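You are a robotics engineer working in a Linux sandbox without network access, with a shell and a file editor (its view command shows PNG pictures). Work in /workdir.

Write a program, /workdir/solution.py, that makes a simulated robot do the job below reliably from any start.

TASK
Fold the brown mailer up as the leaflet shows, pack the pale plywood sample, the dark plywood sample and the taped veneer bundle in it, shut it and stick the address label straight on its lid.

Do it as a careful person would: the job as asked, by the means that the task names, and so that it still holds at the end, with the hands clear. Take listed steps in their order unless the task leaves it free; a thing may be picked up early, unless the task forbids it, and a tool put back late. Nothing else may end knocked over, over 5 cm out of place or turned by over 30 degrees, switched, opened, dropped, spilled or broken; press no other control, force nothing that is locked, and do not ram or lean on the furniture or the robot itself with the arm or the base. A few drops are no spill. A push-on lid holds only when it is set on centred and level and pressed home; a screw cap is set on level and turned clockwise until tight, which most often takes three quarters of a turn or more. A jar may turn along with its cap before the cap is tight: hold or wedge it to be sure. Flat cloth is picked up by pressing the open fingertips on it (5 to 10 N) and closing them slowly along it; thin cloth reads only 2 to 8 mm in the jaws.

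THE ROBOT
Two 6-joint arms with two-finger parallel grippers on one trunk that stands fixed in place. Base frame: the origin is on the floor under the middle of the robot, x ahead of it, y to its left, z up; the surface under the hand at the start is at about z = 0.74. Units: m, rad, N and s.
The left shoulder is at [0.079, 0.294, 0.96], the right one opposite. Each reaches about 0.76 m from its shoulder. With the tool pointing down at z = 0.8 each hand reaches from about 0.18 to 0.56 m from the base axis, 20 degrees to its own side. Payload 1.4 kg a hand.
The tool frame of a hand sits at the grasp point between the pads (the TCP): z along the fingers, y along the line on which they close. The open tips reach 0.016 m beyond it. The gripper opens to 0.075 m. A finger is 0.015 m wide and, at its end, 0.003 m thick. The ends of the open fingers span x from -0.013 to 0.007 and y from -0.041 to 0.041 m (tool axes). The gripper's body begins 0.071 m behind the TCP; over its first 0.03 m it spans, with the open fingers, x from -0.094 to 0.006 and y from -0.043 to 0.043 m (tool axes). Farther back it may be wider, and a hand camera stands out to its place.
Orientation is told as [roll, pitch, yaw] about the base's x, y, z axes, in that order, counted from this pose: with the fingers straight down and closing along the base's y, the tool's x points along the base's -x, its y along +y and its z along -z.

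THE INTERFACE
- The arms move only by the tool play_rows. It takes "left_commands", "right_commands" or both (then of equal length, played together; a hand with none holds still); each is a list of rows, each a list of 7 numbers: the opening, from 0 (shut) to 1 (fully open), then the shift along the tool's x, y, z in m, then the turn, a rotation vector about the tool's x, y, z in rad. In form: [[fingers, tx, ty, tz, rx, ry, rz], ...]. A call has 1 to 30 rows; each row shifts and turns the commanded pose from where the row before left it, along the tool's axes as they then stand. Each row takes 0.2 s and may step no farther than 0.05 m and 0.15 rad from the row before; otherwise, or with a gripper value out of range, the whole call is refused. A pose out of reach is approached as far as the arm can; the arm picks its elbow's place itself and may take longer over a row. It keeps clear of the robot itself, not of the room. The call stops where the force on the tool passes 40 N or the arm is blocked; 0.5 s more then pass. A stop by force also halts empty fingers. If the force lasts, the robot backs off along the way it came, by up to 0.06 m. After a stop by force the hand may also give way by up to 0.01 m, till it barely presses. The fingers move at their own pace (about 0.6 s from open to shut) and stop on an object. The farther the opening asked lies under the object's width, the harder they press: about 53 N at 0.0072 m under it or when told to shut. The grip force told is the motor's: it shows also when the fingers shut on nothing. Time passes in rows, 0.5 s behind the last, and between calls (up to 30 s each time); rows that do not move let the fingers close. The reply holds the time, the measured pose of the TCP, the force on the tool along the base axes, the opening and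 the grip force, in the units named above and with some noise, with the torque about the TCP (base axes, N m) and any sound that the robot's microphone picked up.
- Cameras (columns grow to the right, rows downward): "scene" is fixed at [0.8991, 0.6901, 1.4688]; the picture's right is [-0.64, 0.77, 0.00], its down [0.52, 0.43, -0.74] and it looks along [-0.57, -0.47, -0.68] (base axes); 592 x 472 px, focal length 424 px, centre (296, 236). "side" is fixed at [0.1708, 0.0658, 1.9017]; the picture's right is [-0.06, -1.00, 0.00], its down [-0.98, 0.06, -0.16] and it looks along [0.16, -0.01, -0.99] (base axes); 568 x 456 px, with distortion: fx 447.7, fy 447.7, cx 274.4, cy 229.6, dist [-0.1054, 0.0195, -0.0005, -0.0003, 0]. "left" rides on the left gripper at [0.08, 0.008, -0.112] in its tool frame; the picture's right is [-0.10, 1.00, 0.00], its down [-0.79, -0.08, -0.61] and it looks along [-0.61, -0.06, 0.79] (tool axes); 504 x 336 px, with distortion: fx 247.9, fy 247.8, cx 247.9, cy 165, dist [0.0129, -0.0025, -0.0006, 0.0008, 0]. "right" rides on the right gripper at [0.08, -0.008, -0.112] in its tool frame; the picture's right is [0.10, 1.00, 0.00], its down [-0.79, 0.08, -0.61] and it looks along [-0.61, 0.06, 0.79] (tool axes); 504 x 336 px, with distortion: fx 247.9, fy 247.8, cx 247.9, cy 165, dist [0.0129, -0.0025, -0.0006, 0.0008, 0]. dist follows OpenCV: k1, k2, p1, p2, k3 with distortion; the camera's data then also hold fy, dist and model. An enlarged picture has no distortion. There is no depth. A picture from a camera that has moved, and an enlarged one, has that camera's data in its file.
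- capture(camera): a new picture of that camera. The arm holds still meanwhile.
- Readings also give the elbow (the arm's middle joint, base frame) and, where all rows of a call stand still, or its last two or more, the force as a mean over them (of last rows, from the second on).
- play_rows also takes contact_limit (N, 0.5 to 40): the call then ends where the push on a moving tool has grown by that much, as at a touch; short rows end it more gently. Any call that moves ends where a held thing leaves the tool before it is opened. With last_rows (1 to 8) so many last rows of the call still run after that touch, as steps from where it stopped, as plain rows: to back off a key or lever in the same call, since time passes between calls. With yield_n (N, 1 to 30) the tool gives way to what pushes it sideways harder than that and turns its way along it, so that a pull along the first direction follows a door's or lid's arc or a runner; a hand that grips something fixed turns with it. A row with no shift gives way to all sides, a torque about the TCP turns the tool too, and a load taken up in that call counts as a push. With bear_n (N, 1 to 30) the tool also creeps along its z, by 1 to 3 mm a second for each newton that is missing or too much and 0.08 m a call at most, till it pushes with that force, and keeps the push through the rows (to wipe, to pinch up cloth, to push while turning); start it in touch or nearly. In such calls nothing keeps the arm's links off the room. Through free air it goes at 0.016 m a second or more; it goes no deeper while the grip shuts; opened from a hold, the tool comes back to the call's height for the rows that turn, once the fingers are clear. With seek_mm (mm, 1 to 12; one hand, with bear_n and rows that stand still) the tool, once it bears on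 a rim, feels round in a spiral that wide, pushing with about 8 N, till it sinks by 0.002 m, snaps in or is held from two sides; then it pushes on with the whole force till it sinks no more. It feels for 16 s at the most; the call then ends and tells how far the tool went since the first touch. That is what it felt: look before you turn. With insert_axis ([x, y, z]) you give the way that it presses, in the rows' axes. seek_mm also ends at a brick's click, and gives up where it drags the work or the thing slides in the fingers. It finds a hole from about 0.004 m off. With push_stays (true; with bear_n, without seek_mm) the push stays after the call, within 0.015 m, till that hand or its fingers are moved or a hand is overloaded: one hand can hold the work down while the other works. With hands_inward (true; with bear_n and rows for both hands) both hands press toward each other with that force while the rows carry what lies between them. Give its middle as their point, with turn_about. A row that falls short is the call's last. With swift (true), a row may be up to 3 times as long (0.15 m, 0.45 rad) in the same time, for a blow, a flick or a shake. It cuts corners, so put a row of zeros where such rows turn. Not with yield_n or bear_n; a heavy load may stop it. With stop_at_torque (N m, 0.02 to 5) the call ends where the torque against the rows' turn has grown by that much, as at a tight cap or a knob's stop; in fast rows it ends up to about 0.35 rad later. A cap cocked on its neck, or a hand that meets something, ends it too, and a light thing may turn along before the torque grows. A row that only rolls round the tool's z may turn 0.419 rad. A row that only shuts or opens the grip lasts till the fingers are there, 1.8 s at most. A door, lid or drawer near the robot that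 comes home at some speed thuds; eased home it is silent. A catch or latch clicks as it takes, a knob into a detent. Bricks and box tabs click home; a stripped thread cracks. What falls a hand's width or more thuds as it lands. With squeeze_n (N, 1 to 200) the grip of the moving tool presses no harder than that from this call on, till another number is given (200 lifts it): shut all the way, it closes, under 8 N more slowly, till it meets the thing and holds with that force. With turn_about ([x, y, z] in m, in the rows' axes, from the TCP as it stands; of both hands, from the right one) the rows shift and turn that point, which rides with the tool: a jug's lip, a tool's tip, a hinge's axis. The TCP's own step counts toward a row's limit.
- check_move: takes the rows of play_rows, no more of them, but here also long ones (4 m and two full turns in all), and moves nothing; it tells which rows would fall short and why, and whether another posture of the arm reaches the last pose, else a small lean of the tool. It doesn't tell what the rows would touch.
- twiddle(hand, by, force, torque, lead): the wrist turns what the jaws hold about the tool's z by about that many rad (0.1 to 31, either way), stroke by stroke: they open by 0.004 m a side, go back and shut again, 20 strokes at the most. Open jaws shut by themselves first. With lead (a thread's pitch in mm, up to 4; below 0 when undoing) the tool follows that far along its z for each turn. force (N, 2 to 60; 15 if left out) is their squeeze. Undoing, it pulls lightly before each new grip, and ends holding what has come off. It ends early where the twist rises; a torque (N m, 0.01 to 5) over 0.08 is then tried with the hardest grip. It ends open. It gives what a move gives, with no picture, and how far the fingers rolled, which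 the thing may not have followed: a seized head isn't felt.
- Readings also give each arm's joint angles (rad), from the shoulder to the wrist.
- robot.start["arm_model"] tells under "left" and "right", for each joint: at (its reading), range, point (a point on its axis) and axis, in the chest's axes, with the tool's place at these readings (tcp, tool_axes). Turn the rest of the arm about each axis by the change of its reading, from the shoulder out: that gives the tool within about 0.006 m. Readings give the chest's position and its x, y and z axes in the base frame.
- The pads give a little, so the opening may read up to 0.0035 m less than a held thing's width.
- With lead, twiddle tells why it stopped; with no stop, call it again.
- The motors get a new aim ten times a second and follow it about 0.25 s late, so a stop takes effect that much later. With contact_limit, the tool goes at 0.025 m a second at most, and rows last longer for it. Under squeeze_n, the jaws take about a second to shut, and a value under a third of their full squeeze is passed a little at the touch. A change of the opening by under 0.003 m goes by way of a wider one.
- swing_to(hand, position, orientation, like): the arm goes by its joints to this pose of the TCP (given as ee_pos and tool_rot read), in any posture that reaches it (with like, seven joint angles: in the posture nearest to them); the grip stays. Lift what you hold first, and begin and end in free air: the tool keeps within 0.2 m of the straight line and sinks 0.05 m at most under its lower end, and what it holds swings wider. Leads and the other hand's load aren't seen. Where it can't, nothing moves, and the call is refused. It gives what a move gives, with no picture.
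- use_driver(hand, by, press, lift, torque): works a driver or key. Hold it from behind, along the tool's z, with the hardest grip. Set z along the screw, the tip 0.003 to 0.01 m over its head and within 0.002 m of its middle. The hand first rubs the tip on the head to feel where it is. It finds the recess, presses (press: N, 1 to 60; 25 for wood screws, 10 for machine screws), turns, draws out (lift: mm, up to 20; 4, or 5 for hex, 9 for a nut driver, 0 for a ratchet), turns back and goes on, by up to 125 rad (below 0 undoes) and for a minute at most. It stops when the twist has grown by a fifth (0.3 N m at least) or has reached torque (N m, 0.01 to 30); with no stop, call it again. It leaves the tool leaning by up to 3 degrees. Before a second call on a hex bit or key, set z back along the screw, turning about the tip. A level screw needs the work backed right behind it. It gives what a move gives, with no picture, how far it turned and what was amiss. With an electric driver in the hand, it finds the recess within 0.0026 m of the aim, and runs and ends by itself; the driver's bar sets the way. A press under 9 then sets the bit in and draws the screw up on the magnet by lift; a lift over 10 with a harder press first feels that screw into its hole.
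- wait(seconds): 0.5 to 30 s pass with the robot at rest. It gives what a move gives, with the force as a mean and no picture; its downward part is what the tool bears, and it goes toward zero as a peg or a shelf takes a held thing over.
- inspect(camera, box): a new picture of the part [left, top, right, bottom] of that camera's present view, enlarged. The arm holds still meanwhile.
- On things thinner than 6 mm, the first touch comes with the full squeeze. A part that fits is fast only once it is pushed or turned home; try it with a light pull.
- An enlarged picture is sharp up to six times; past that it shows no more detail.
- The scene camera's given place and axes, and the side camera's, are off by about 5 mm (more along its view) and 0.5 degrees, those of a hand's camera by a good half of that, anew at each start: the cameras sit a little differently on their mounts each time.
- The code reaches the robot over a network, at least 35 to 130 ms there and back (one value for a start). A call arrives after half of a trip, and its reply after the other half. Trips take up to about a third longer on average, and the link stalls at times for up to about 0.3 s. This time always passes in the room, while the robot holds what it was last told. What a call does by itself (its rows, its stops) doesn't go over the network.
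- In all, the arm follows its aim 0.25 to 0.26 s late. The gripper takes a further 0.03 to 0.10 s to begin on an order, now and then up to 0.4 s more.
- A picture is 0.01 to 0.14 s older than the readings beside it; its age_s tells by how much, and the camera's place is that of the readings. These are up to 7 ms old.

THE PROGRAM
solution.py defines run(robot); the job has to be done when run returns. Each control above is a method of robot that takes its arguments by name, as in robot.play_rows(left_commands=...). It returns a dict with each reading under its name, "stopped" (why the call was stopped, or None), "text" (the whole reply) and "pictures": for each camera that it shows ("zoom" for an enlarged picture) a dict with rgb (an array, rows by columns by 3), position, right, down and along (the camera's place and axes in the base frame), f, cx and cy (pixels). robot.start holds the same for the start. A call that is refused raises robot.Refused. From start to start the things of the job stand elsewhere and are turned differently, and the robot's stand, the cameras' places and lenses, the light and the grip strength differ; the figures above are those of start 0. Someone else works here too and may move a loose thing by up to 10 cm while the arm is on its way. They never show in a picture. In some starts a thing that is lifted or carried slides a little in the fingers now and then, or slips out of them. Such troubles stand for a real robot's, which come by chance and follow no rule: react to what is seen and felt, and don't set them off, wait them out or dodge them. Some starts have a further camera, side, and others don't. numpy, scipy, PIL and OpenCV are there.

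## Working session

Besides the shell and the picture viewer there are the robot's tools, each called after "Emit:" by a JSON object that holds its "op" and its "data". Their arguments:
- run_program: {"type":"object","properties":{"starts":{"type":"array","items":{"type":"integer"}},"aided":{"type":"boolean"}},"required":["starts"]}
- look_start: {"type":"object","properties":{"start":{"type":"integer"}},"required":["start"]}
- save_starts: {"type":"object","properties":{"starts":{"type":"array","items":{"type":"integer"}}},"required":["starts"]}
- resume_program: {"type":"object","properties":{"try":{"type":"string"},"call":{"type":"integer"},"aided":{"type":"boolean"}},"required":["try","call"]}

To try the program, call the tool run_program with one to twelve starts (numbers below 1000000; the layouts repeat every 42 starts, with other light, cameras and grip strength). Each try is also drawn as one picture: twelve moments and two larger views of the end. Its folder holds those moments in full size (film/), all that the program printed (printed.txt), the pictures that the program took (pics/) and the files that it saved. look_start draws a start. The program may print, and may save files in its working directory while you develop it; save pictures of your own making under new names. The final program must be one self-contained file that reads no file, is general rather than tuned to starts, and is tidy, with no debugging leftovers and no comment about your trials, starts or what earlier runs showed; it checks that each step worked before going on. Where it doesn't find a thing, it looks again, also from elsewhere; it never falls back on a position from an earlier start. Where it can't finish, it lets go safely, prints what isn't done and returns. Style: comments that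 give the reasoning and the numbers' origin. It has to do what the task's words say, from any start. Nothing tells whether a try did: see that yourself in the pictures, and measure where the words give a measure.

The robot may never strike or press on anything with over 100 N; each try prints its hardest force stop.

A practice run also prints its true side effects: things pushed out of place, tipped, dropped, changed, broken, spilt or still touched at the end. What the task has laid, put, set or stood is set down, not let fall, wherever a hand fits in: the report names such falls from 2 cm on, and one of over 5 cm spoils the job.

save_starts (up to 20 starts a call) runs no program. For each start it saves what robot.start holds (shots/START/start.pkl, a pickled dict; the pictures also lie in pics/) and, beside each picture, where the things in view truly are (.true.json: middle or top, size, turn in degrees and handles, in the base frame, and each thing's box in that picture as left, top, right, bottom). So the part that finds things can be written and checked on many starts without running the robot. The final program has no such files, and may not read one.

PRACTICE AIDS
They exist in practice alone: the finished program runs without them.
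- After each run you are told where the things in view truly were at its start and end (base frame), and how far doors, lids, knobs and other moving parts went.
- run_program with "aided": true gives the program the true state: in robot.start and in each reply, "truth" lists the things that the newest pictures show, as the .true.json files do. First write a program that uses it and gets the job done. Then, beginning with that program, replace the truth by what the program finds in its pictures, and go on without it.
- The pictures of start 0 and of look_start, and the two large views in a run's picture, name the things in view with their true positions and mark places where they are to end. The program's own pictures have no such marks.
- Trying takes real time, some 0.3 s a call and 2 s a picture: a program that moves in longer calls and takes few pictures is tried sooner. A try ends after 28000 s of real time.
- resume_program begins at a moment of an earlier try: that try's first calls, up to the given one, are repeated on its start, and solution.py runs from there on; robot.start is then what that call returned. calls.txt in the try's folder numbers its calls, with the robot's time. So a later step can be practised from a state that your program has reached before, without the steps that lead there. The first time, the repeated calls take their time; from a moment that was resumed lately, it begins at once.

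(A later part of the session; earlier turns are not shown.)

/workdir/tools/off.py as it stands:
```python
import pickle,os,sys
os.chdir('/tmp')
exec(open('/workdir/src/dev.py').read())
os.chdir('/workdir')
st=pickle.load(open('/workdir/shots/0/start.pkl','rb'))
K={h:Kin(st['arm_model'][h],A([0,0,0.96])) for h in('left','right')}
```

```bash
cd /workdir; cat src/end.py src/plan.py
```

```text
def clasp(n,way,ang,o=0,back=0,F=(0,0,0)):
    """the jaws across panel n: their tips at its point, pointing along d in its plane"""
    at,d,cam=way; R,t=fold(ang)[n]; z=R@d; u=cam*R[:,2]; return G(R@[*at,1.5]+t-back*z,np.c_[np.cross(u,z),u,z],o,F)
def wing_pushes(b,n,goal=160):
    """the finger takes the wing low down, where it has little leverage on the lid's crease"""
    s=1 if n[0]=='r' else -1; r=b.ang[n]; out=[]; drawn=lambda u:{'l':b.ang['l']+(11 if u>0 else 7)*u,'bw':b.ang['bw']+max(0,u)*(91-b.ang['bw'])/2}
    for x,y in((137,180),):
        H=Hinge(b.ang,n,s*x,y); clear=lambda e:Stage(H.at(e[n],H.r+30,28)+25*Z,e)
        out.append(Push(b,n,lambda th:(s*x,y),r,goal,[clear(b.ang),Contact(n,s*x,y,b.ang,16)],lambda e:[clear(e)],along=lambda th:drawn(np.cos(rad(th))*min(1,(th-r)/20))))
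    return out
def tuck_ways():
    return [(((s*x,y),[-s*np.sin(rad(lean)),-np.cos(rad(lean)),0],cam),(lean/90)**2) for lean,x,y in((0,0,260),(10,20,260),(20,25,261),(30,30,262),(40,36,263),(50,42,264),(60,48,266)) for s in(1,-1) for cam in(1,-1)]
def twist_stages(b,n,ways,path):
    ways,like=zip(*ways); angs=[b.ang]
    for k in path:
        a,e=angs[-1],bent(angs[-1],**k); m=int(max(abs(e[j]-a[j]) for j in k)/25)+1
        angs+=[{j:a[j]+(e[j]-a[j])*i/m for j in a} for i in range(1,m+1)]
    stage=lambda ang,*k:Posed([clasp(n,w,ang,*k) for w in ways],ang,{n:90},A(like)/6)
    return [stage(b.ang,28,62),stage(b.ang,28)]+[stage(a,3) for a in angs[1:]]+[stage(angs[-1],18),stage(angs[-1],18,62)]
def plan_twist(b,n,ways,path,near=None):
    stages=twist_stages(b,n,ways,path)
    if near: return team(b,stages,near)
    best=(np.inf,)
    for h in NAME:
        options=choices(b,h,stages); cost,goals=chain(options) if options else(np.inf,0)
        if cost<best[0]: best=cost,h,None,stages,goals
    return best
def twist(b,n,ways,paths,near=None,press=0,dwell=14):
    """grips panel n and turns it about its creases; the first of the paths that the arm can follow is taken"""
    for path in paths:
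        plan=plan_twist(b,n,ways,path,near)
        if len(plan)>1: break
    yield plan[0]
    cost,h,g,stages,goals=plan; log('plan twist',n,round(cost,1),NAME[h],path,goals[1].p,goals[1].R[:,2],goals[1].R[:,0],g and g.p); alone(b,h); travel(b,h,goals[0],28)
    if g: hold(b,-h,g)
    b.go({h:goals[1]},v=12,tag='at'); b.grip(h,0,hold=3,squeeze_n=45); b.show('held')
    for i in range(2,len(goals)-2):
        before,now,after=(s.ang for s in stages[i-1:i+2]); b.go({h:goals[i].but(g=0,F=-press*fold(now)['l'][0][:,1])},v=10,w=.08,tag='twist')
        if any(before[k]<now[k]>after[k] for k in now): pause(b,dwell); b.show('top')
    b.go({h:goals[-3].but(g=0)}); b.go({h:goals[-2]},hold=2,squeeze_n=200,tag='open'); b.go({h:goals[-1]},v=15,tag='off')
    if g: unhold(b,-h)
    b.ang=stages[-1].ang
def near_middle(P): return norm(P[:,:2],axis=1)/50
def close_stages(b,x=0,rB=83):
    """the open jaws straddle the lid's front edge, one tip on the lid and one on the tuck flap"""
    ways=[(x,lean,cam,more) for x in(0,35,-35) for lean in(0,15,-15,30,-30,40,-40) for cam in(1,-1) for more in(0,8)]; like=A([(lean/30)**2+abs(x)/50+more/16 for x,lean,_,more in ways]); stages=[]
    touch={'l':70,'tf':70}
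    def add(th,phi,r,t,back=0,wider=0,press=0):
        ang=bent(b.ang,l=th,tf=phi,fw=90,bw=np.interp(th-b.ang['l'],[0,25],[b.ang['bw'],89])); T=fold(ang); goals=[]; nl=T['l'][0][:,2]; nt=T['tf'][0][:,2]
        for x,lean,cam,more in ways:
            R=rot(X,t+more)@rot(Y,lean)@frame(-Z,cam*X); u=R[:,1]*np.sign(R[1,1]); clear=abs(np.sin(rad(lean)))*5
            if press: p=on(ang,'l',x,124.3+r,-clear); o=wider; F=press*nl
            else:
                B=on(ang,'tf',x,244.2+r,-clear); o=(on(ang,'l',0,200,-clear)-B)@nl/(u@nl); p=B+o*u; rA=(p-on(ang,'l',x,124.3))@T['l'][0][:,1]
                F=nt*.68*moment('tf',phi,b.ang['tf'])/r if wider else A([0,.5,-3.5]); o=min(75,o+wider); p=B+o*u
            goals.append(G(p-back*R[:,2],R,o,F*(not back),TIP+(R.T@u)*o/2))
        stages.append(Posed(goals,ang,touch,like/10))
    th,phi=b.ang['l'],b.ang['tf']; lean=lambda l:max(0,l-27,th-8); add(th,phi,45,lean(0),40,20); add(th,phi,45,lean(0),8,20)
    for l,f,r,wider in((3,65,45,16),(6,85,45,12),(10,102,44,6),(16,112,43,0),(30,114,42,0),(42,114,41,0),(52,114,40,0),(60,114,40,0),(67,114,38,0),(72,112,34,0)):
        if f>phi: l=max(l,th+l/3); add(l,f,r,lean(l),0,wider)
    for l,r,t in((73,rB+2,40),(75,rB,27),(77,rB-3,15),(82,rB-5,15),(89,rB-5,15)): add(l,90,r,t,0,75,4)
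    add(90,90,rB-5,5,45,75,1)
    return stages
def solo_plan(b,stages):
    best=(np.inf,)
    for h in NAME:
        options=choices(b,h,stages); cost,goals=chain(options) if options else(np.inf,0)
        if cost<best[0]: best=cost,h,None,stages,goals
    return best
def close(b):
    plan=solo_plan(b,close_stages(b)); yield plan[0]
    cost,h,_,stages,goals=plan; log('plan close',round(cost,1),NAME[h],goals[4].p,goals[4].R[:,2],[round(g.g) for g in goals]); alone(b,h); travel(b,h,goals[0],goals[0].g); b.go({h:goals[1]},v=12,tag='at'); dF=0*Z
    for i,e in enumerate(goals[2:-1]):
        for k in range(3):
            b.go({h:e.but(F=e.F+dF)},v=7,w=.07,tag=f'close{i}'); need=b.need(h); dF=dF+.6*need; dF*=min(1,5/norm(dF))
            if norm(need)<1: break
    b.go({h:e.but(p=b.at(h,e.pt),F=-12*Z)},tag='press'); pause(b,15); b.show('pressed'); b.go({h:e.but(p=b.at(h,e.pt),F=0*Z)}); b.go({h:goals[-1]},v=10,tag='off'); b.ang=bent(b.ang,l=180-b.ang['bw'],tf=90)
def close_to_feeder(blocks):
    """the obstacles for a hand that takes the label: not the label, and the feeder without its margin"""
    f=copy.copy(blocks['feeder']); f.half=A([60,59,38],np.float32); return {n:f if n=='feeder' else k for n,k in blocks.items() if n!='label'}
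def plan_label(b,x,y,z):
    """the right hand takes the label by its free end, nearly level; the left one will pin its far end to the lid"""
    ways=[]; like=[]; touch={'l':20}; b=copy.copy(b); b.blocks=close_to_feeder(b.blocks)
    for tilt in(45,55,65,75,85):
        for az in(0,-20,20):
            for roll in(90,-90):
                g=G([0,-32,0],rot(Z,az)@aim(tilt,90,roll),28); take=b.into(g,b.things['label']).by(0,0,LABEL_Z-TABLE); put=b.into(g,b.world(x,y,0)).by(0,0,z+3,g=0); back=-take.R[:,2]*[1,1,0]
                ways.append([take.by(*35*back),take,take.by(*30*back+50*Z,g=0),put.by(0,18,70),put.by(0,-45,40),put]); like.append(((tilt-65)/15)**2+(az/25)**2)
    c=cheapest(b,RIGHT,ways,like,[{'feeder':20}]*3+[touch]*3); p=np.tile([x,y+22,z+1.5],(len(LEAN),1)); _,B,pins=rate(b,LEFT,p,LEAN,40,b.ang,touch); pins+=3*np.abs(LEAN[:,1,1])+4*(1+LEAN[:,2,2]); best=np.inf,
    for k in np.argsort(c)[:8]:
        if c[k]>=best[0]: break
        put=ways[k][-1]; total=c[k]+pins+crowd(apart(B,rate(b,RIGHT,put.p[None],put.R[None],0,b.ang,touch)[1][0]))
        if total.min()<best[0]: best=total.min(),ways[k],G(p[0],LEAN[total.argmin()],40)
    return best
def smooth(b,x,y,z):
    """the parted finger tips press the label on, from its middle toward its ends"""
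    Rs=[R for R in LEAN if R[2,2]<-.8 and abs(R[0,1])>.9]; rows=(0,-18,-38,18,38); stage=lambda d,up:Posed([G([x,y+d,z+up],R,44) for R in Rs],b.ang,{'l':20},A([6*(1+R[2,2])+20*abs(R[2,1]) for R in Rs]))
    cost,h,*rest=*solo_plan(b,[stage(0,40),stage(-38,1),stage(38,1)]),None
    if not h: raise Short('no hand can press the label on')
    g=rest[2][0].by(0,0,-40); log('plan smooth',cost,NAME[h],g.R[:,2]); alone(b,h); travel(b,h,g.by(0,0,40),44)
    for d in rows: b.go({h:[g.by(0,d,10),g.by(0,d,1),g.by(0,d,0,F=-10*Z)]},v=10,hold=1,tag='dab'); b.go({h:[g.by(0,d,1),g.by(0,d,10)]})
    b.go({h:g.by(0,0,45)})
BOTH_WAYS=np.r_[np.eye(3),-np.eye(3)]
def on_feeder(b,views):
    """whether the label is still seen where it lay"""
    P=A([[x,y,0] for x in range(-24,25,8) for y in range(-32,33,8)])@rot(Z,b.things['label'][2]).T+[*b.things['label'][:2],LABEL_Z]
    white=np.concatenate([is_white(v.sample(v.pixel(P)[None])[0])[v.shows(P,v.pixel(P))] for v in views]); log('white',len(white),white.sum()); return white.sum()>10+.5*len(white)
def stick(b,x,y,z):
    h=RIGHT; plan=plan_label(b,x,y,z); b.blocks=close_to_feeder(b.blocks)
    if len(plan)==1: raise Short('no hand can bring the label to the lid')
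    cost,(pre,take,up,_,away,put),pin=plan; log('plan label',round(cost,1),take.R[:,2],pin.R[:,2])
    travel(b,h,pre,28); b.go({h:take},v=10,tag='at'); b.grip(h,0,hold=4,squeeze_n=20); b.show('held')
    b.go({h:take.by(*(up.p-take.p)*.3,g=0)},v=5,tag='peel'); b.go({h:up},v=8,tag='up')
    if on_feeder(b,[snap(b,c,b.things['label']*[1,1,0]+LABEL_Z*Z+90*BOTH_WAYS) for c in b.fixed]): raise Short('the label stayed on the feeder')
    arc=[put.by(0,77-L*np.cos(rad(a)),L*np.sin(rad(a))) for a,L in((50,92),(42,78),(30,79),(20,79),(10,79),(0,79))]
    travel(b,h,arc[0],load=40)
    b.go({h:arc[1:]},v=6,tag='arc')
    hold(b,-h,pin,10); b.grip(h,10,hold=3); b.go({h:[put.by(0,-24,1,g=10),put.by(0,-40,4,g=10)]},v=3,tag='off'); unhold(b,-h); park(b,-h); b.go({h:away.but(g=40)},tag='off')
    b.stuck=True; smooth(b,x,y,z)
# ---- room for the hands ----
def half_planes(poly):
    hull=cv2.convexHull(A(poly,np.float32))[:,0]; d=np.roll(hull,-1,0)-hull; n=d[:,::-1]*[1,-1]/norm(d,axis=1)[:,None]
    return n.astype(np.float32),(n*hull).sum(1).astype(np.float32)
SIDES={n:half_planes(p[3]) for n,p in PANELS.items()}
# a finger as balls: x, z, radius (half its thickness there)
FINGER=A([(x,z,r) for z,r,xs in((6,2,(5,-9)),(-4,2.7,(4,-7,-16)),(-14,3.7,(3,-10,-22)),(-27,6.3,(1,-14,-28)),(-41,9.5,(-2,-20,-36)),(-55,11.5,(-5,-28,-52,-76))) for x in xs])
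BODY=A([(x,y,-76,14) for x in(-80,-56,-32,-8) for y in(-31,0,31)]+[(-44,0,z,32) for z in(-108,-140,-172)]+[(82,0,-114,22),(50,0,-121,12),(20,0,-125,12)],float)
FOREARM=np.linspace(0,1,6)[:,None]; MOTOR=A([[45],[68]])
RADIUS=np.r_[FINGER[:,2],FINGER[:,2],BODY[:,3],[34]*len(MOTOR),[38]*len(FOREARM)].astype(np.float32)
BEHIND=TIP[2]-np.r_[FINGER[:,1],FINGER[:,1],BODY[:,2],[-180]*len(MOTOR),[-250]*len(FOREARM)]
WANT=np.clip(.11*BEHIND,1,20).astype(np.float32)
BULK=BEHIND>50
def balls(h,q,opening):
    p,R,O,W=fk(h,q); f=np.vstack([np.c_[FINGER[:,0],s*(opening/2+FINGER[:,2]),FINGER[:,1]] for s in(1,-1)]+[BODY[:,:3]])
    return np.concatenate([p[...,None,:]+f@np.swapaxes(R,-1,-2),O[...,4:5,:]-h*MOTOR*W[...,4:5,:],O[...,2:3,:]+FOREARM*(O[...,3:4,:]-O[...,2:3,:])],-2).astype(np.float32)
class Block:
    def __init__(s,centre,yaw,half): s.c=A(centre,np.float32); s.R=rot(Z,yaw).astype(np.float32); s.half=A(half,np.float32)
    def away(s,P): return norm(np.maximum(np.abs((P-s.c)@s.R)-s.half,0),axis=-1)
ROBOT=[Block([0,0,885],0,[180,420,60])]
def room(b,B,ang,touch=(),detail=False,metric=False):
    """the least clearance of each set of balls B, as a share of what is wanted; the finger ends may touch the panels in touch"""
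    gaps={'table':B[...,2]-TABLE,'robot':np.where(BEHIND<200,ROBOT[0].away(B),999),**{n:k.away(B) for n,k in b.blocks.items()}}; P=B.reshape(-1,3).T
    for n,(R,t) in fold(ang).items():
        side,reach=SIDES[n]; W=b.M@R@np.c_[np.r_[side.T,[0*reach]],Z]; d=W.T.astype(np.float32)@P-((b.c+b.M@t)@W+[*reach,1.5]).astype(np.float32)[:,None]
        gaps[n]=(np.sqrt(np.maximum(d[:-1].max(0),0)**2+d[-1]**2)-1.5).reshape(B.shape[:-1])
    for n in gaps.keys()&touch: gaps[n][...,BEHIND<touch[n]]=999
    if metric: return np.minimum.reduce(list(gaps.values())).min(-1)
    if detail: return {n:(round(float(((g-RADIUS)/WANT).min()),1),int(BEHIND[((g-RADIUS)/WANT).argmin()])) for n,g in gaps.items() if ((g-RADIUS)/WANT).min()<1}
    return ((np.minimum.reduce(list(gaps.values()))-RADIUS)/WANT).min(-1)
def apart(B,C):
    """the gap between each arm B[k] and the other arm C"""
    if not B.size: return np.zeros(B.shape[:-2])
    B=B[...,BULK,:]; C=C[BULK]; d=(B*B).sum(-1)[...,None]+(C*C).sum(-1)-2*B@C.T
    return (np.sqrt(np.maximum(d,0))-RADIUS[BULK,None]-RADIUS[BULK]).min((-1,-2))
def cramp(share): return np.where(share<.3,np.inf,4*np.maximum(1.3-share,0)**2)
def crowd(gap): return np.where(gap<25,np.inf,(np.maximum(70-gap,0)/25)**2)
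def rate(b,h,p,R,opening,ang,touch=(),pt=TIP):
    """joint angles, balls and cost of poses with the tool point pt at p; the cost is infinite where the arm can't be"""
    R=b.M@R; q,m=ik(h,b.c+p@b.M.T-R@pt-b.arm[h].cal[25:28],R); qr=q-b.arm[h].cal[:6]; m=deg(np.minimum(np.minimum(qr-LIM[:,0],LIM[:,1]-qr).min(-1),m+.05))
    ok=m>4; B=np.zeros((len(q),len(RADIUS),3),np.float32); cost=np.full(len(q),np.inf)
    if ok.any(): B[ok]=balls(h,q[ok],opening)+b.arm[h].cal[25:28].astype(np.float32); cost[ok]=cramp(room(b,B[ok],ang,touch))+(np.maximum(18-m[ok],0)/10)**2
    return q,B,cost
POSES=A([aim(t,az,r) for t in range(0,85,12) for az in np.arange(0,360,360/max(1,round(30*np.sin(rad(t))))) for r in range(0,360,15)])
class Stage:
    """a place of the finger tips, the creases' angles at that moment, and how much of the fingers may touch which panels"""
    fresh=False
    def __init__(s,p,ang,touch=(),opening=0,like=None): s.p=A(p,float); s.ang=ang; s.touch=touch; s.opening=opening; s.like=like
    def place(s,R): return s.p+0*R[:,0],s.like(R) if s.like else np.zeros(len(R))
END=A([(x,y*r,z,r) for x,z,r in [(5,13.5,1.4),(-2,13.5,1.4),*FINGER[:14]] for y in(1,-1)],np.float32)
class Contact(Stage):
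    """the shut fingers lie against the outer face of panel n at its point x, y, or gap short of it, with their tip or else their flank"""
    def __init__(s,n,x,y,ang,gap=0,also=(),most=13):
        s.R,t=fold(ang)[n]; s.at=A([x,y,0]); s.n=s.R[:,2]; s.gap=gap; s.most=most
        Stage.__init__(s,s.R@s.at+t,ang,{k:60 for k in(n,*also)})
    def off(s,R):
        L=(s.at+(END[:,:3]-TIP)@np.swapaxes(s.R.T@R,1,2)).astype(np.float32).reshape(-1,3); r=np.tile(END[:,3],len(R))
        over=np.any([(SIDES[k][0]@L[:,:2].T-SIDES[k][1][:,None]).max(0)<r for k in s.touch],0)
        return np.where(over,L[:,2]+r,0).reshape(len(R),-1).max(1,initial=0)
    def place(s,R): off=s.off(R); return s.p-(off+s.gap)[:,None]*s.n,np.where(off<s.most,(np.maximum(off-4,0)/(.3*s.most))**2,np.inf)
class Posed(Stage):
    """a stage of a few fixed ways of doing a step; goals has one goal for each way"""
    def __init__(s,goals,ang,touch=(),like=0): s.goals=goals; s.p=goals[0].p; s.ang=ang; s.touch=touch; s.opening=goals[0].g; s.like=like
def choices(b,h,stages):
    """for each stage the goals that this hand can take, their balls and cost, and the cost of coming from each goal of the stage before"""
    out=[]; before=None
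    for s in stages:
        if isinstance(s,Posed): R=A([g.R for g in s.goals]); p=A([g.p+g.R@(TIP-g.pt) for g in s.goals]); like=s.like+np.zeros(len(R))
        else: R=POSES[ik(h,b.c+b.M@s.p-b.M@POSES@TIP,b.M@POSES)[1]>0]; p,like=s.place(R) if len(R) else(R[:,0],A([]))
        k=np.flatnonzero(like<np.inf); q,B,c=rate(b,h,p[k],R[k],s.opening,s.ang,s.touch); c+=like[k]; keep=np.argsort(c)[:min(400,(c<np.inf).sum())]
        if not len(keep): return None
        k,q=k[keep],q[keep]; goals=[s.goals[i] if isinstance(s,Posed) else G(p[i],R[i],s.opening) for i in k]; step=None
        if s.fresh and before: step=np.zeros((len(before[0]),len(k)))
        elif before:
            turn=deg(np.arccos(np.clip((before[1].reshape(-1,9)@R[k].reshape(-1,9).T-1)/2,-1,1)))
            step=np.where(before[0][:,None]==k,0,np.inf) if isinstance(s,Posed) else np.where(turn<33,turn/30+(turn/25)**2,np.inf)
            swing=np.abs(before[2][:,None]-q[:,3:]).max(-1); step+=np.where(swing<1.2,(np.maximum(swing-.4,0)/.25)**2,np.inf)
        out.append((goals,B[keep],c[keep],step)); before=k,R[k],q[:,3:]
    return out
def chain(options,other=None,held=99):
    """the cheapest way through the stages (Viterbi): its cost and the goal at each"""
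    total=None; back=[]
    for i,(_,B,c,step) in enumerate(options):
        if step is not None: t=total[:,None]+step; back.append(t.argmin(0)); c=c+t.min(0)
        if other is not None and i<held: ok=c<np.inf; c=c.copy(); c[ok]+=crowd(apart(B[ok],other))
        total=c
    way=[total.argmin()]
    for j in back[::-1]: way.append(j[way[-1]])
    return total.min(),[o[0][i] for o,i in zip(options,way[::-1])]
SPOTS=A([(x,y,4.5) for x in(-66,-44,-22,0,22,44,66) for y in(-44,-22,0,22,33,44)])
LEAN=A([aim(t,az,r) for t in(0,14,26,36,46,52) for az in range(0,360,15) for r in(0,180) if t or not r]); LEANS={o:LEAN for o in(40,56,72)}
def holders(b,h,stages,near,most=40):
    """ways for a hand to press on the base through these stages, the better and unlike ones first"""
    found=[]; angs=list({str(s.ang):s.ang for s in stages}.values()); angs.sort(key=lambda a:-sum(a.values())); angs.append({n:a+20*(n[1:] in('fe','be') and a>45) for n,a in angs[0].items()}); tips=A([b.c+b.M@s.p for s in stages],np.float32)
    for o,R in LEANS.items():
        p=np.repeat(SPOTS,len(R),0); R=np.tile(R,(len(SPOTS),1,1)); q,B,c=rate(b,h,p,R,o,angs[0],{'base':20}); worst=np.zeros(len(c))
        c+=near(p,o)+(1+R[:,2,2])*8; ok=np.flatnonzero(c<np.inf)
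        c[ok]+=(np.maximum(110-(norm(B[ok][:,BULK,None]-tips,axis=-1).min(-1)-RADIUS[BULK]).min(-1),0)/25)**2; ok=ok[np.argsort(c[ok])[:500]]
        for ang in angs: worst[ok]=np.maximum(worst[ok],cramp(room(b,B[ok],ang,{'base':20})))
        found+=[(c[i]+2*worst[i],G(p[i],R[i],o),B[i]) for i in ok if worst[i]<np.inf]
    out=[]
    for f in sorted(found,key=lambda f:f[0]):
        if all(np.abs(f[2]-e[2])[BEHIND<200].max()>45 for e in out): out.append(f)
        if len(out)==most: break
    return out
class Handle:
    """a grip from above on the front wall or a back ear, by which that wall is set to the angles up"""
    def __init__(s,n,up,x,y,beta,cam): s.n,s.up,s.x,s.y,s.beta,s.cam=n,up,x,y,beta,cam; s.wall='fw' if n=='fw' else 'bw'
    def __repr__(s): return f'{s.n}/{s.x},{s.y}/{s.beta}/{s.cam}'
    def goal(s,ang,o=0,back=0,F=(0,0,0)):
        k=-1 if s.n=='fw' else 1; R,t=fold(ang)[s.n]; Q=rot(R[:,2],np.sign(s.x)*s.beta)@frame(-k*R[:,1],s.cam*R[:,0])
        g=G(R@[s.x,k*s.y,1.5]+t-back*Q[:,2],Q,o,F); g.handle=s; return g
    def states(s,ang):
        """the creases' angles on the way up"""
        steps=int(abs(s.up[s.wall]-ang[s.wall])/18)+1
        return [bent(ang,**{k:ang[k]+(a-ang[k])*i/steps for k,a in s.up.items()}) for i in range(steps+1)]
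    def eased(s,ang):
        """the angles through which the wall is let back to where it will rest"""
        top=bent(ang,**s.up)
        if s.n=='fw': return [bent(top,fw=min(top['fw'],max(ang['fw'],87)))]*3
        return [bent(top,bw=a) for a in np.linspace(top['bw'],max(ang['bw'],sprung(top['bw'])),3)]
    def path(s,ang,o=3):
        """pairs of goal and angles: above the grip, at it, up with the wall, and away again"""
        A0,*rest=s.states(ang)
        return [(s.goal(A0,28,d),A0) for d in(55,0)]+[(s.goal(e,o),e) for e in rest]+[(s.goal(e,28,55),e) for e in s.eased(ang)[::2]]
def handle_stages(ang,n,up):
    if n=='fw': spots=[(x,98,abs(x)/40-.8) for x in(-62,-32,32,62)]; betas=range(-50,51,10); upright=0
    else: s=1 if n[0]=='r' else -1; spots=[(s*132,98,0),(s*142,96,.2),(s*143,83,.5)]; upright=(ang['bw']+up['bw'])/2-90; betas=range(-130,31,8)
    ways,like=zip(*[(Handle(n,up,x,y,beta,cam),k+((beta-upright)/40)**2) for x,y,k in spots for beta in betas for cam in(1,-1) if abs(beta-upright)<60]); paths=[w.path(ang) for w in ways]
    return [Posed([p[i][0] for p in paths],e,{n:60},A(like)/len(paths[0])) for i,(_,e) in enumerate(paths[0])]
def handles(b,h,stages,n,up,most=30):
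    """ways for a hand to hold the mailer from above by its front wall or a back ear, through these stages"""
    own=handle_stages(b.ang,n,up); rated=[rate(b,h,A([g.p for g in s.goals]),A([g.R for g in s.goals]),s.opening,s.ang,s.touch) for s in own]
    B=rated[-3][1]; c=rated[-3][2].copy(); worst=np.max([r[2] for r in rated],0); ok=np.flatnonzero(worst<np.inf)
    if not len(ok): return []
    for ang in {str(s.ang):s.ang for s in stages}.values(): c[ok]=np.maximum(c[ok],cramp(room(b,B[ok],bent(ang,**up),{n:60})))
    c+=worst+own[0].like*len(own)
    return [(c[i],own[-3].goals[i],B[i]) for i in np.argsort(c)[:most] if c[i]<np.inf]
def by_front(angle): return 'fw',{'fw':angle,'tilt':0}
def by_ear(n,angle=90): return n,{'bw':angle,n:88}
def team(b,stages,near,best=(np.inf,),held=99):
    """which hand works and in what poses, and how the other holds the base down"""
    for h in NAME:
        options=choices(b,h,stages)
        if not options: continue
        alone=chain(options)[0]
        if alone>=best[0]: continue
        for c,g,B in holders(b,-h,stages[:held],near) if callable(near) else handles(b,-h,stages,*near):
            if c+alone>=best[0]: break
            total,Rs=chain(options,B,held)
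            if c+total<best[0]: best=c+total,h,g,stages,Rs
    return best
def travel(b,h,g,opening=None,load=0):
    """takes a hand to a goal in free air: straight by the joints if that is clear, else by way of one or two other postures"""
    a=b.arm[h]; R=b.M@g.R if isinstance(g,G) else None; o=a.g if opening is None else opening; rng=np.random.default_rng(0)
    q1=g if R is None else a.solve(b.c+b.M@g.p-R@g.pt,R,ik(h,b.c+b.M@g.p-R@g.pt,R)[0])[0]; other=b.balls(-h)
    def free(Q):
        B=balls(h,Q+a.cal[:6],max(o,a.g))+a.cal[25:28].astype(np.float32); share=np.minimum(room(b,B,b.ang),apart(B,other)/45)
        if load:
            p,R,_,_=fk(h,Q+a.cal[:6]); L=(p+R@TIP+a.cal[25:28]).astype(np.float32)[...,None,:]+0*B; share=np.minimum(share,(room(b,L,b.ang,metric=True)-load)/10)
        return share
    ends=free(A([a.q,q1])); u=np.linspace(0,1,17)[1:-1,None,None]
    def clear(q0,q1,s0,s1):
        far=want*2.5*np.abs(q1-q0).max(-1); need=np.minimum(np.minimum(s0-.1+u[...,0]*far,s1-.1+(1-u[...,0])*far),want)
        return (free(q0+u*(q1-q0))>=need).all(0)
    d=lambda p,q:norm(p-q,axis=-1); way=None
    for want in(1.6,1.1,.7):
        if clear(a.q[None],q1[None],*ends)[0]: way=[q1]; break
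        V=np.clip(a.q+rng.random((500,1))*(q1-a.q)+rng.normal(0,1,(500,6))*rng.uniform(.1,.7,(500,1))-[0,.2,.2,0,0,0],LIM[:,0]+.1,LIM[:,1]-.1)
        V=V[free(V)>want][:160]; first=clear(a.q,V,ends[0],2); last=clear(V,q1,2,ends[1])
        pairs=sorted((d(a.q,V[i])+d(V[i],V[j])+d(V[j],q1)+.3*(i!=j),i,j) for i in np.flatnonzero(first) for j in np.flatnonzero(last))
        way=next(([V[i],V[j],q1] for _,i,j in pairs[:150] if i==j or clear(V[i][None],V[j][None],2,2)[0]),None)
        if way: break
    else: raise Short(f'no way {NAME[h]} {ends} {first.sum()} {last.sum()}')
    b.joints({h:way},o)
```

Emit:
{"op": "run_program", "data": {"starts": [213,228], "aided": true}}

```text
start 213: the program ran to its end; ended at 1087 s after 607 calls; force stops 0; side effects: none; picture: runs/067_start213/film.png
truly, at the start (base frame, m): brown mailer middle [0.421, 0.058, 0.741], turned -110.0 degrees; pale plywood sample middle [0.432, 0.393, 0.749], turned 18.0 degrees; brown mailer inside top [0.425, 0.057, 0.743], turned -110.0 degrees; dark plywood sample middle [0.627, 0.249, 0.749], turned -138.0 degrees; taped veneer bundle middle [0.456, -0.226, 0.749], turned -31.0 degrees; address label middle [0.426, -0.408, 0.815], turned -64.0 degrees; brown mailer left front ear middle [0.377, 0.209, 0.741], turned to -0.0 degrees (shut 90.0, open 0.0); brown mailer front wall middle [0.333, 0.089, 0.741], turned to 0.0 degrees (shut 90.0, open 0.0); brown mailer left outer wall middle [0.466, 0.186, 0.741], turned to 0.0 degrees (shut 90.0, open 0.0); brown mailer left wall top middle [0.478, 0.218, 0.741], turned to 0.0 degrees (shut 90.0, open 0.0); brown mailer left inner wall middle [0.489, 0.251, 0.741], turned to 0.0 degrees (shut 90.0, open 0.0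); label feeder middle [0.46, -0.391, 0.777], turned -64.0 degrees; brown mailer left back ear middle [0.55, 0.148, 0.741], turned to 0.0 degrees (shut 90.0, open 0.0); brown mailer right front ear middle [0.292, -0.031, 0.741], turned to -0.0 degrees (shut 90.0, open 0.0); brown mailer back wall middle [0.509, 0.027, 0.741], turned to -0.0 degrees (shut 90.0, open 0.0); brown mailer right outer wall middle [0.376, -0.069, 0.741], turned to 0.0 degrees (shut 90.0, open 0.0)
truly, at the end (base frame, m): brown mailer middle [0.431, 0.014, 0.741], turned -101.0 degrees; pale plywood sample middle [0.448, 0.05, 0.77], turned -17.0 degrees; brown mailer inside top [0.434, 0.013, 0.743], turned -101.0 degrees; dark plywood sample middle [0.434, -0.017, 0.752], turned 169.0 degrees; taped veneer bundle middle [0.441, 0.044, 0.752], turned -13.0 degrees; address label middle [0.426, -0.408, 0.815], turned -64.0 degrees; brown mailer right lid wing middle [0.464, -0.082, 0.867], turned to 101.0 degrees (shut 90.0, open 0.0); brown mailer right wall top middle [0.411, -0.085, 0.805], turned to 80.3 degrees (shut 90.0, open 0.0); brown mailer left wall top middle [0.45, 0.112, 0.805], turned to 80.7 degrees (shut 90.0, open 0.0); brown mailer left lid wing middle [0.498, 0.091, 0.867], turned to 97.4 degrees (shut 90.0, open 0.0); brown mailer left front ear middle [0.415, 0.119, 0.773], turned to 89.5 degrees (shut 90.0, open 0.0); brown mailer right front ear middle [0.377, -0.078, 0.773], turned to 89.5 degrees (shut 90.0, open 0.0); label feeder middle [0.46, -0.391, 0.777], turned -64.0 degrees; brown mailer right outer wall middle [0.411, -0.088, 0.773], turned to 89.6 degrees (shut 90.0, open 0.0); brown mailer right inner wall middle [0.412, -0.081, 0.775], turned to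 99.0 degrees (shut 90.0, open 0.0); brown mailer left outer wall middle [0.451, 0.115, 0.773], turned to 89.6 degrees (shut 90.0, open 0.0)
truly, parts that move: brown mailer left front ear turns from 90 (shut) to 0 (open) degrees: -0 at the start, -21.2 to 144.8 on the way, 89.5 at the end; brown mailer front wall turns from 90 (shut) to 0 (open) degrees: 0 at the start, 0 to 144 on the way, 87.9 at the end; brown mailer left outer wall turns from 90 (shut) to 0 (open) degrees: 0 at the start, -0.6 to 90.4 on the way, 89.6 at the end; brown mailer left wall top turns from 90 (shut) to 0 (open) degrees: 0 at the start, 0 to 98.3 on the way, 80.7 at the end; brown mailer left inner wall turns from 90 (shut) to 0 (open) degrees: 0 at the start, 0 to 100.8 on the way, 98.6 at the end; brown mailer left back ear turns from 90 (shut) to 0 (open) degrees: 0 at the start, 0 to 151.2 on the way, 89.9 at the end; brown mailer right front ear turns from 90 (shut) to 0 (open) degrees: -0 at the start, -21.2 to 137.3 on the way, 89.5 at the end; brown mailer back wall turns from 90 (shut) to 0 (open) degrees: -0 at the start, -0.3 to 89.5 on the way, 83.6 at the end

start 228: the program ran to its end; ended at 1269 s after 715 calls; force stops 0; side effects: none; picture: runs/067_start228/film.png
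truly, at the start (base frame, m): brown mailer middle [0.462, 0.066, 0.741], turned -137.0 degrees; pale plywood sample middle [0.341, 0.29, 0.749], turned 161.0 degrees; brown mailer inside top [0.465, 0.063, 0.743], turned -137.0 degrees; dark plywood sample middle [0.512, 0.419, 0.749], turned 102.0 degrees; taped veneer bundle middle [0.358, -0.394, 0.749], turned 90.0 degrees; address label middle [0.45, -0.347, 0.815], turned -86.0 degrees; brown mailer right inner wall middle [0.312, -0.073, 0.741], turned to 0.0 degrees (shut 90.0, open 0.0); brown mailer right wall top middle [0.338, -0.05, 0.741], turned to 0.0 degrees (shut 90.0, open 0.0); brown mailer right outer wall middle [0.363, -0.026, 0.741], turned to 0.0 degrees (shut 90.0, open 0.0); brown mailer right front ear middle [0.306, 0.046, 0.741], turned to -0.0 degrees (shut 90.0, open 0.0); brown mailer front wall middle [0.399, 0.134, 0.741], turned to 0.0 degrees (shut 90.0, open 0.0); brown mailer right back ear middle [0.431, -0.088, 0.741], turned to 0.0 degrees (shut 90.0, open 0.0); brown mailer left front ear middle [0.493, 0.22, 0.741], turned to -0.0 degrees (shut 90.0, open 0.0); brown mailer right lid wing middle [0.504, -0.149, 0.741], turned to 0.0 degrees (shut 90.0, open 0.0); brown mailer back wall middle [0.526, -0.003, 0.741], turned to -0.0 degrees (shut 90.0, open 0.0); brown mailer left outer wall middle [0.561, 0.157, 0.741], turned to 0.0 degrees (shut 90.0, open 0.0)
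truly, at the end (base frame, m): brown mailer middle [0.385, 0.04, 0.741], turned -105.0 degrees; pale plywood sample middle [0.383, 0.071, 0.752], turned 167.0 degrees; brown mailer inside top [0.389, 0.039, 0.743], turned -105.0 degrees; dark plywood sample middle [0.39, 0.079, 0.77], turned 163.0 degrees; taped veneer bundle middle [0.367, 0.009, 0.752], turned -15.0 degrees; address label middle [0.45, -0.347, 0.815], turned -86.0 degrees; brown mailer left wall top middle [0.411, 0.137, 0.805], turned to 81.1 degrees (shut 90.0, open 0.0); brown mailer left front ear middle [0.374, 0.147, 0.774], turned to 89.5 degrees (shut 90.0, open 0.0); brown mailer left lid wing middle [0.412, 0.125, 0.788], turned to 97.9 degrees (shut 90.0, open 0.0); brown mailer right wall top middle [0.359, -0.056, 0.805], turned to 87.0 degrees (shut 90.0, open 0.0); brown mailer left outer wall middle [0.411, 0.141, 0.773], turned to 89.6 degrees (shut 90.0, open 0.0); brown mailer left inner wall middle [0.41, 0.134, 0.775], turned to 98.2 degrees (shut 90.0, open 0.0); brown mailer tuck flap middle [0.331, 0.055, 0.79], turned to 86.4 degrees (shut 90.0, open 0.0); brown mailer front wall middle [0.322, 0.057, 0.773], turned to 84.1 degrees (shut 90.0, open 0.0); brown mailer right lid wing middle [0.367, -0.047, 0.788], turned to 96.0 degrees (shut 90.0, open 0.0); brown mailer lid middle [0.393, 0.038, 0.811], turned to 89.7 degrees (shut 90.0, open 0.0)
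truly, parts that move: brown mailer right inner wall turns from 90 (shut) to 0 (open) degrees: 0 at the start, 0 to 109.5 on the way, 92.3 at the end; brown mailer right wall top turns from 90 (shut) to 0 (open) degrees: 0 at the start, 0 to 88.9 on the way, 87 at the end; brown mailer right outer wall turns from 90 (shut) to 0 (open) degrees: 0 at the start, -0.1 to 90.4 on the way, 89.5 at the end; brown mailer right front ear turns from 90 (shut) to 0 (open) degrees: -0 at the start, -18.6 to 139.8 on the way, 89.5 at the end; brown mailer front wall turns from 90 (shut) to 0 (open) degrees: 0 at the start, 0 to 143 on the way, 84.1 at the end; brown mailer right back ear turns from 90 (shut) to 0 (open) degrees: 0 at the start, 0 to 147.9 on the way, 89.5 at the end; brown mailer left front ear turns from 90 (shut) to 0 (open) degrees: -0 at the start, -18.6 to 144.4 on the way, 89.5 at the end; brown mailer right lid wing turns from 90 (shut) to 0 (open) degrees: 0 at the start, 0 to 172 on the way, 96 at the end
```

```bash
cd /workdir; tools/brief.sh 067; tail -12 runs/067_start213/log.txt | cut -c1-250; echo; grep -n "STEP shut" runs/067_start228/log.txt; sed -n '/STEP shut/,$p' runs/067_start228/log.txt | cut -c1-220
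```

```text
== 067_start213
 cal10/10 cal10/10 [415,55,-109]  | WALL: fw=0 fw29 | WALL: fw=7 fw85 lfe-8 rfe-9 | EARS: rbe=1 rbe84 | EARS: lbe=2 lbe89 | WALL: rbe=5 bw45 | EARS: lfe=0 lfe86 | EARS: rfe=1 rfe80 | SIDES: row=1 [409,70,-108] row25 | SIDES: low=4 [405,63,-109] low26 | IN: low=2 !slip !click bw83 low0 | IN: row=inf Tf carry [428,27,-103]  row=4 !click row0
WINGS: llw=2 llw104 | WINGS: rlw=2 rlw104 | SAMPL: fir=7 Tf [422,10,-101] rlw83 | WINGS: rlw=0 rlw104 | SAMPL: thi=6 Tt llw96 | SAMPL: sec=8 Ts  | FLAP: tf=1 tf43 | LID: l=inf RETRY the arms find no way  | LID: l=inf RETRY the arms find no way  | LID: l=inf RETRY the arms find no way  FAIL shut the lid [1, 1, 1, 1, 1, 1, 1, 1, 1, 1, 1, 1, 2, 1, 1, 1, 1, 
== 067_start228
 cal10/10 cal10/10 [471,62,-137]  | WALL: fw=1 fw32 | WALL: fw=3 fw83 rfe-7 | EARS: rbe=0 rbe85 | EARS: lbe=inf Tt carry [428,27,-106] lfe-7 lbe=1 [426,21,-107] lbe88
WALL: rbe=5 bw45 | EARS: lfe=0 lfe85 | EARS: rfe=1 rfe81 | SIDES: low=0 [420,14,-108] low26 | SIDES: row=7 carry [418,53,-108]  row=1 [417,64,-107] row24
IN: low=2 !click bw83 low0 | IN: row=inf carry [432,24,-107]  row=3 !slip !slip !click row0
WINGS: llw=2 llw103 | WINGS: rlw=2 rlw102 | SAMPL: thi=8 Tt  | SAMPL: sec=6 Ts Ts Ts  | SAMPL: fir=11 Tf  | SAMPL: fir=10 Tf  | FLAP: tf=3 tf48 | LID: l=3 [393,36,-105] l57 tf0 q0.79 | FLAP: tf=0 l90 llw127 tf110 | LABEL: lab=0 RETRY no hand can bring the label to the lid 
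LABEL: lab=0 RETRY no hand can bring the label to the lid 
LABEL: lab=0 RETRY no hand can bring the label to the lid  FAIL stick the label [1, 1, 1, 1, 1, 1, 1, 1, 1, 1, 1, 1, 1, 1, 1, 2, 
  there [385.6 -50.5 -64.9] [] inf
  there [385.6 129.5 -76.9] [] inf
  there [385.6 -50.5 -94.9] [] inf
  there [385.6  69.5 -64.9] [] inf
  there [465.6 129.5 -94.9] [] inf
  there [ 425.6  189.5 -118.9] [] inf
  there [ 465.6  189.5 -106.9] [] inf
  there [385.6  69.5 -94.9] [] inf
  there [425.6 249.5 -76.9] [] inf
RETRY the arms find no way
ANG 1080.1 q0.92 [ 426.    9. -101.] fw=88 bw=83 tf=46 rlw=101 llw=97  err[-5.4 -4.5  0.1] 
FAIL shut the lid [1, 1, 1, 1, 1, 1, 1, 1, 1, 1, 1, 1, 2, 1, 1, 1, 1, 3] 63

397:STEP shut the lid 1137.7
STEP shut the lid 1137.7
cost l 3.2
plan close 3.2 right [ 35.   64.5 173.6] [-0.5  0.  -0.9] [55, 55, 59, 60, 54, 47, 49, 48, 47, 47, 45, 41, 75, 75, 75, 75, 75, 75]
at 1145.6 R[40 106 226] d[1 2 0] F[-3 3 2] o55 box[-3 -9 1]0/0 
close0 1147.0 R[39 87 203] d[4 -6 -4] F[1 0 2] o59 l=7 tf=67
close1 1148.9 R[39 77 186] d[4 -3 -5] F[-2 2 4] o61 l=11 tf=87
close2 1150.8 R[40 73 172] d[5 9 -1] F[-1 2 4] o54 tf=108
close2 1151.5 R[39 72 172] d[4 7 -1] F[1 1 3] o54 
close2 1152.3 R[39 71 172] d[4 6 -2] F[1 0 2] o54 
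close3 1154.0 R[36 48 164] d[1 2 5] F[-1 2 3] o47 box[-4 -11 1]0/0 bw=86 l=15
close3 1154.8 R[35 49 165] d[0 2 5] F[0 3 5] o47 
close3 1155.5 R[36 49 165] d[1 2 5] F[1 2 5] o47 
close4 1157.1 R[30 16 141] d[-5 -8 0] F[0 0 5] o48 l=39 tf=100
close4 1157.9 R[31 18 141] d[-4 -7 0] F[2 0 3] o48 
close4 1158.7 R[31 18 141] d[-4 -7 0] F[0 -1 3] o48 
close5 1160.3 R[30 5 130] d[-5 -4 -1] F[-2 0 2] o48 l=50
close6 1162.0 R[34 -5 119] d[-1 -3 -3] F[0 1 2] o50 box[-2 -9 1]0/0 l=60 tf=98
close7 1163.7 R[35 -12 109] d[0 -2 -4] F[0 0 2] o50 box[-1 -8 1]0/0 l=68
close8 1164.9 R[36 -19 97] d[1 -3 -6] F[-2 0 3] o45 box[-2 -7 1]0/0 l=76 tf=96
close9 1166.4 R[38 -23 96] d[3 1 -2] F[0 -1 4] o41 box[-1 -6 1]1/0 l=80
close10 1167.6 R[36 -3 118] d[1 15 24] F[5 0 11] o74 box[-3 -5 1]0/0 
close10 1168.3 R[36 -3 119] d[1 14 24] F[6 1 12] o74 
close10 1169.1 R[35 -3 119] d[0 14 25] F[6 2 16] o74 box[-3 -5 2]0/0 
close11 1170.5 R[30 -13 96] d[-5 3 6] F[0 2 7] o75 box[-6 -14 17]0/15 fw=85 l=83 tf=91 tilt=15
close12 1171.9 R[33 -26 81] d[-1 -12 -7] F[2 0 5] o75 box[-1 -47 1]1/0 tilt=0
close12 1172.6 R[34 -25 80] d[-1 -11 -7] F[1 0 4] o75 
close12 1173.4 R[35 -25 80] d[0 -10 -7] F[-1 -1 4] o75 
close13 1174.4 R[35 -23 77] d[0 -9 -3] F[0 -1 8] o75 l=88 tf=88
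close13 1175.1 R[35 -21 77] d[0 -8 -4] F[-1 -2 8] o75 l=90
close14 1176.2 R[33 -16 75] d[-3 -2 4] F[0 -3 10] o75 box[-5 -43 1]1/0 
close14 1177.0 R[33 -15 75] d[-2 0 4] F[2 -2 9] o75 
close14 1177.7 R[33 -15 76] d[-2 0 5] F[1 -4 11] o75 
press 1178.7 R[32 -17 76] d[-1 -2 1] F[-1 0 11] o75 
pressed 1194.2 L[-307 -149 299] d[-3 1 -2] F[0 -1 0] o75 R[32 -17 76] d[-1 -2 1] F[-1 0 11] o75 box[-4 -43 1]1/0 
off 1197.0 R[57 -19 109] d[0 1 1] F[1 -1 -2] o75 
   fit fw 7 [-4.1]
   fit l 35 [-35.5]
   fit tf 14 [-24.6]
ANG 1202.7 q0.79 [ 393.   36. -105.] fw=84 bw=84 l=57  err[ 8.2 -4.2  0.3] l-33 tf-86
STEP fold the tuck flap 1202.7
cost tf 0.9
plan twist tf 0.9 right [{'tf': 95, 'l': -8}, {'l': 0, 'tf': 54.0}] [ 30.  -37.  152.3] [-0.5  0.7 -0.6] [ 0.9  0.4 -0.3] None
at 1211.8 R[32 -37 149] d[2 1 -3] F[3 -1 0] o28 box[-2 -9 1]0/0 
held 1213.8 L[-309 -108 300] d[-5 0 0] F[2 -1 0] o75 R[29 -37 151] d[-1 2 -2] F[1 1 -1] 
twist 1215.1 R[40 -12 158] d[11 1 -15] F[1 0 1] 
twist 1216.5 R[40 14 167] d[10 -1 -18] F[0 0 1] 
twist 1217.9 R[39 46 167] d[8 -3 -22] F[1 -1 1] 
twist 1219.3 R[33 77 160] d[3 -3 -23] F[2 -1 3] 
top 1233.9 L[-309 -108 300] d[-5 0 0] F[0 0 -1] o75 R[33 77 160] d[3 -3 -23] F[2 -1 3] 
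twist 1235.3 R[38 68 164] d[7 -6 -25] F[0 -1 -2] 
twist 1236.6 R[40 61 172] d[10 -8 -23] F[2 -1 -1] 
open 1238.8 R[30 69 193] d[0 0 -2] F[0 0 -1] o18 
off 1240.3 R[62 32 233] d[1 1 2] F[-1 2 0] o18 
   fit l 51 [29.1]
   fit tf 6 [7.9]
   fit llw 8 [26.]
ANG 1246.5 q0.94 [ 393.   35. -105.] fw=84 bw=83 l=90 tf=110 rlw=102 llw=127  err[ 8.4 -4.6  0.3] tf+24 rlw+6 llw+29
STEP stick the label 1246.5
cost label 0
LABEL [ 461.4 -352.2  -84.9] 1.5718007 0.9302325581179016
RETRY no hand can bring the label to the lid
   fit tf 6 [2.2]
   fit tf 5 [2.]
   fit tf 5 [2.]
   fit tf 5 [2.]
ANG 1254.0 q0.91 [ 393.   36. -105.] fw=84 bw=84 l=89 tf=109  err[ 8.5 -4.3  0.3] tf+23
STEP stick the label 1254.0
cost label 0
LABEL [ 461.5 -352.4  -85.1] 1.622046 0.9318181817970042
RETRY no hand can bring the label to the lid
   fit tf 6 [1.8]
ANG 1261.7 q0.91 [ 393.   36. -105.] fw=84 bw=84 l=89 tf=108  err[ 8.5 -4.   0.3] tf+22
STEP stick the label 1261.7
cost label 0
LABEL [ 461.2 -352.5  -85. ] 1.6022652 0.9545454545237604
RETRY no hand can bring the label to the lid
   fit tf 7 [5.5]
   fit tf 6 [2.]
   fit tf 5 [2.]
   fit tf 5 [2.]
ANG 1269.0 q0.92 [ 393.   36. -105.] fw=84 bw=84 l=89 tf=110  err[ 8.5 -4.3  0.3] tf+24
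FAIL stick the label [1, 1, 1, 1, 1, 1, 1, 1, 1, 1, 1, 1, 1, 1, 1, 2, 2, 1, 3] 70
```

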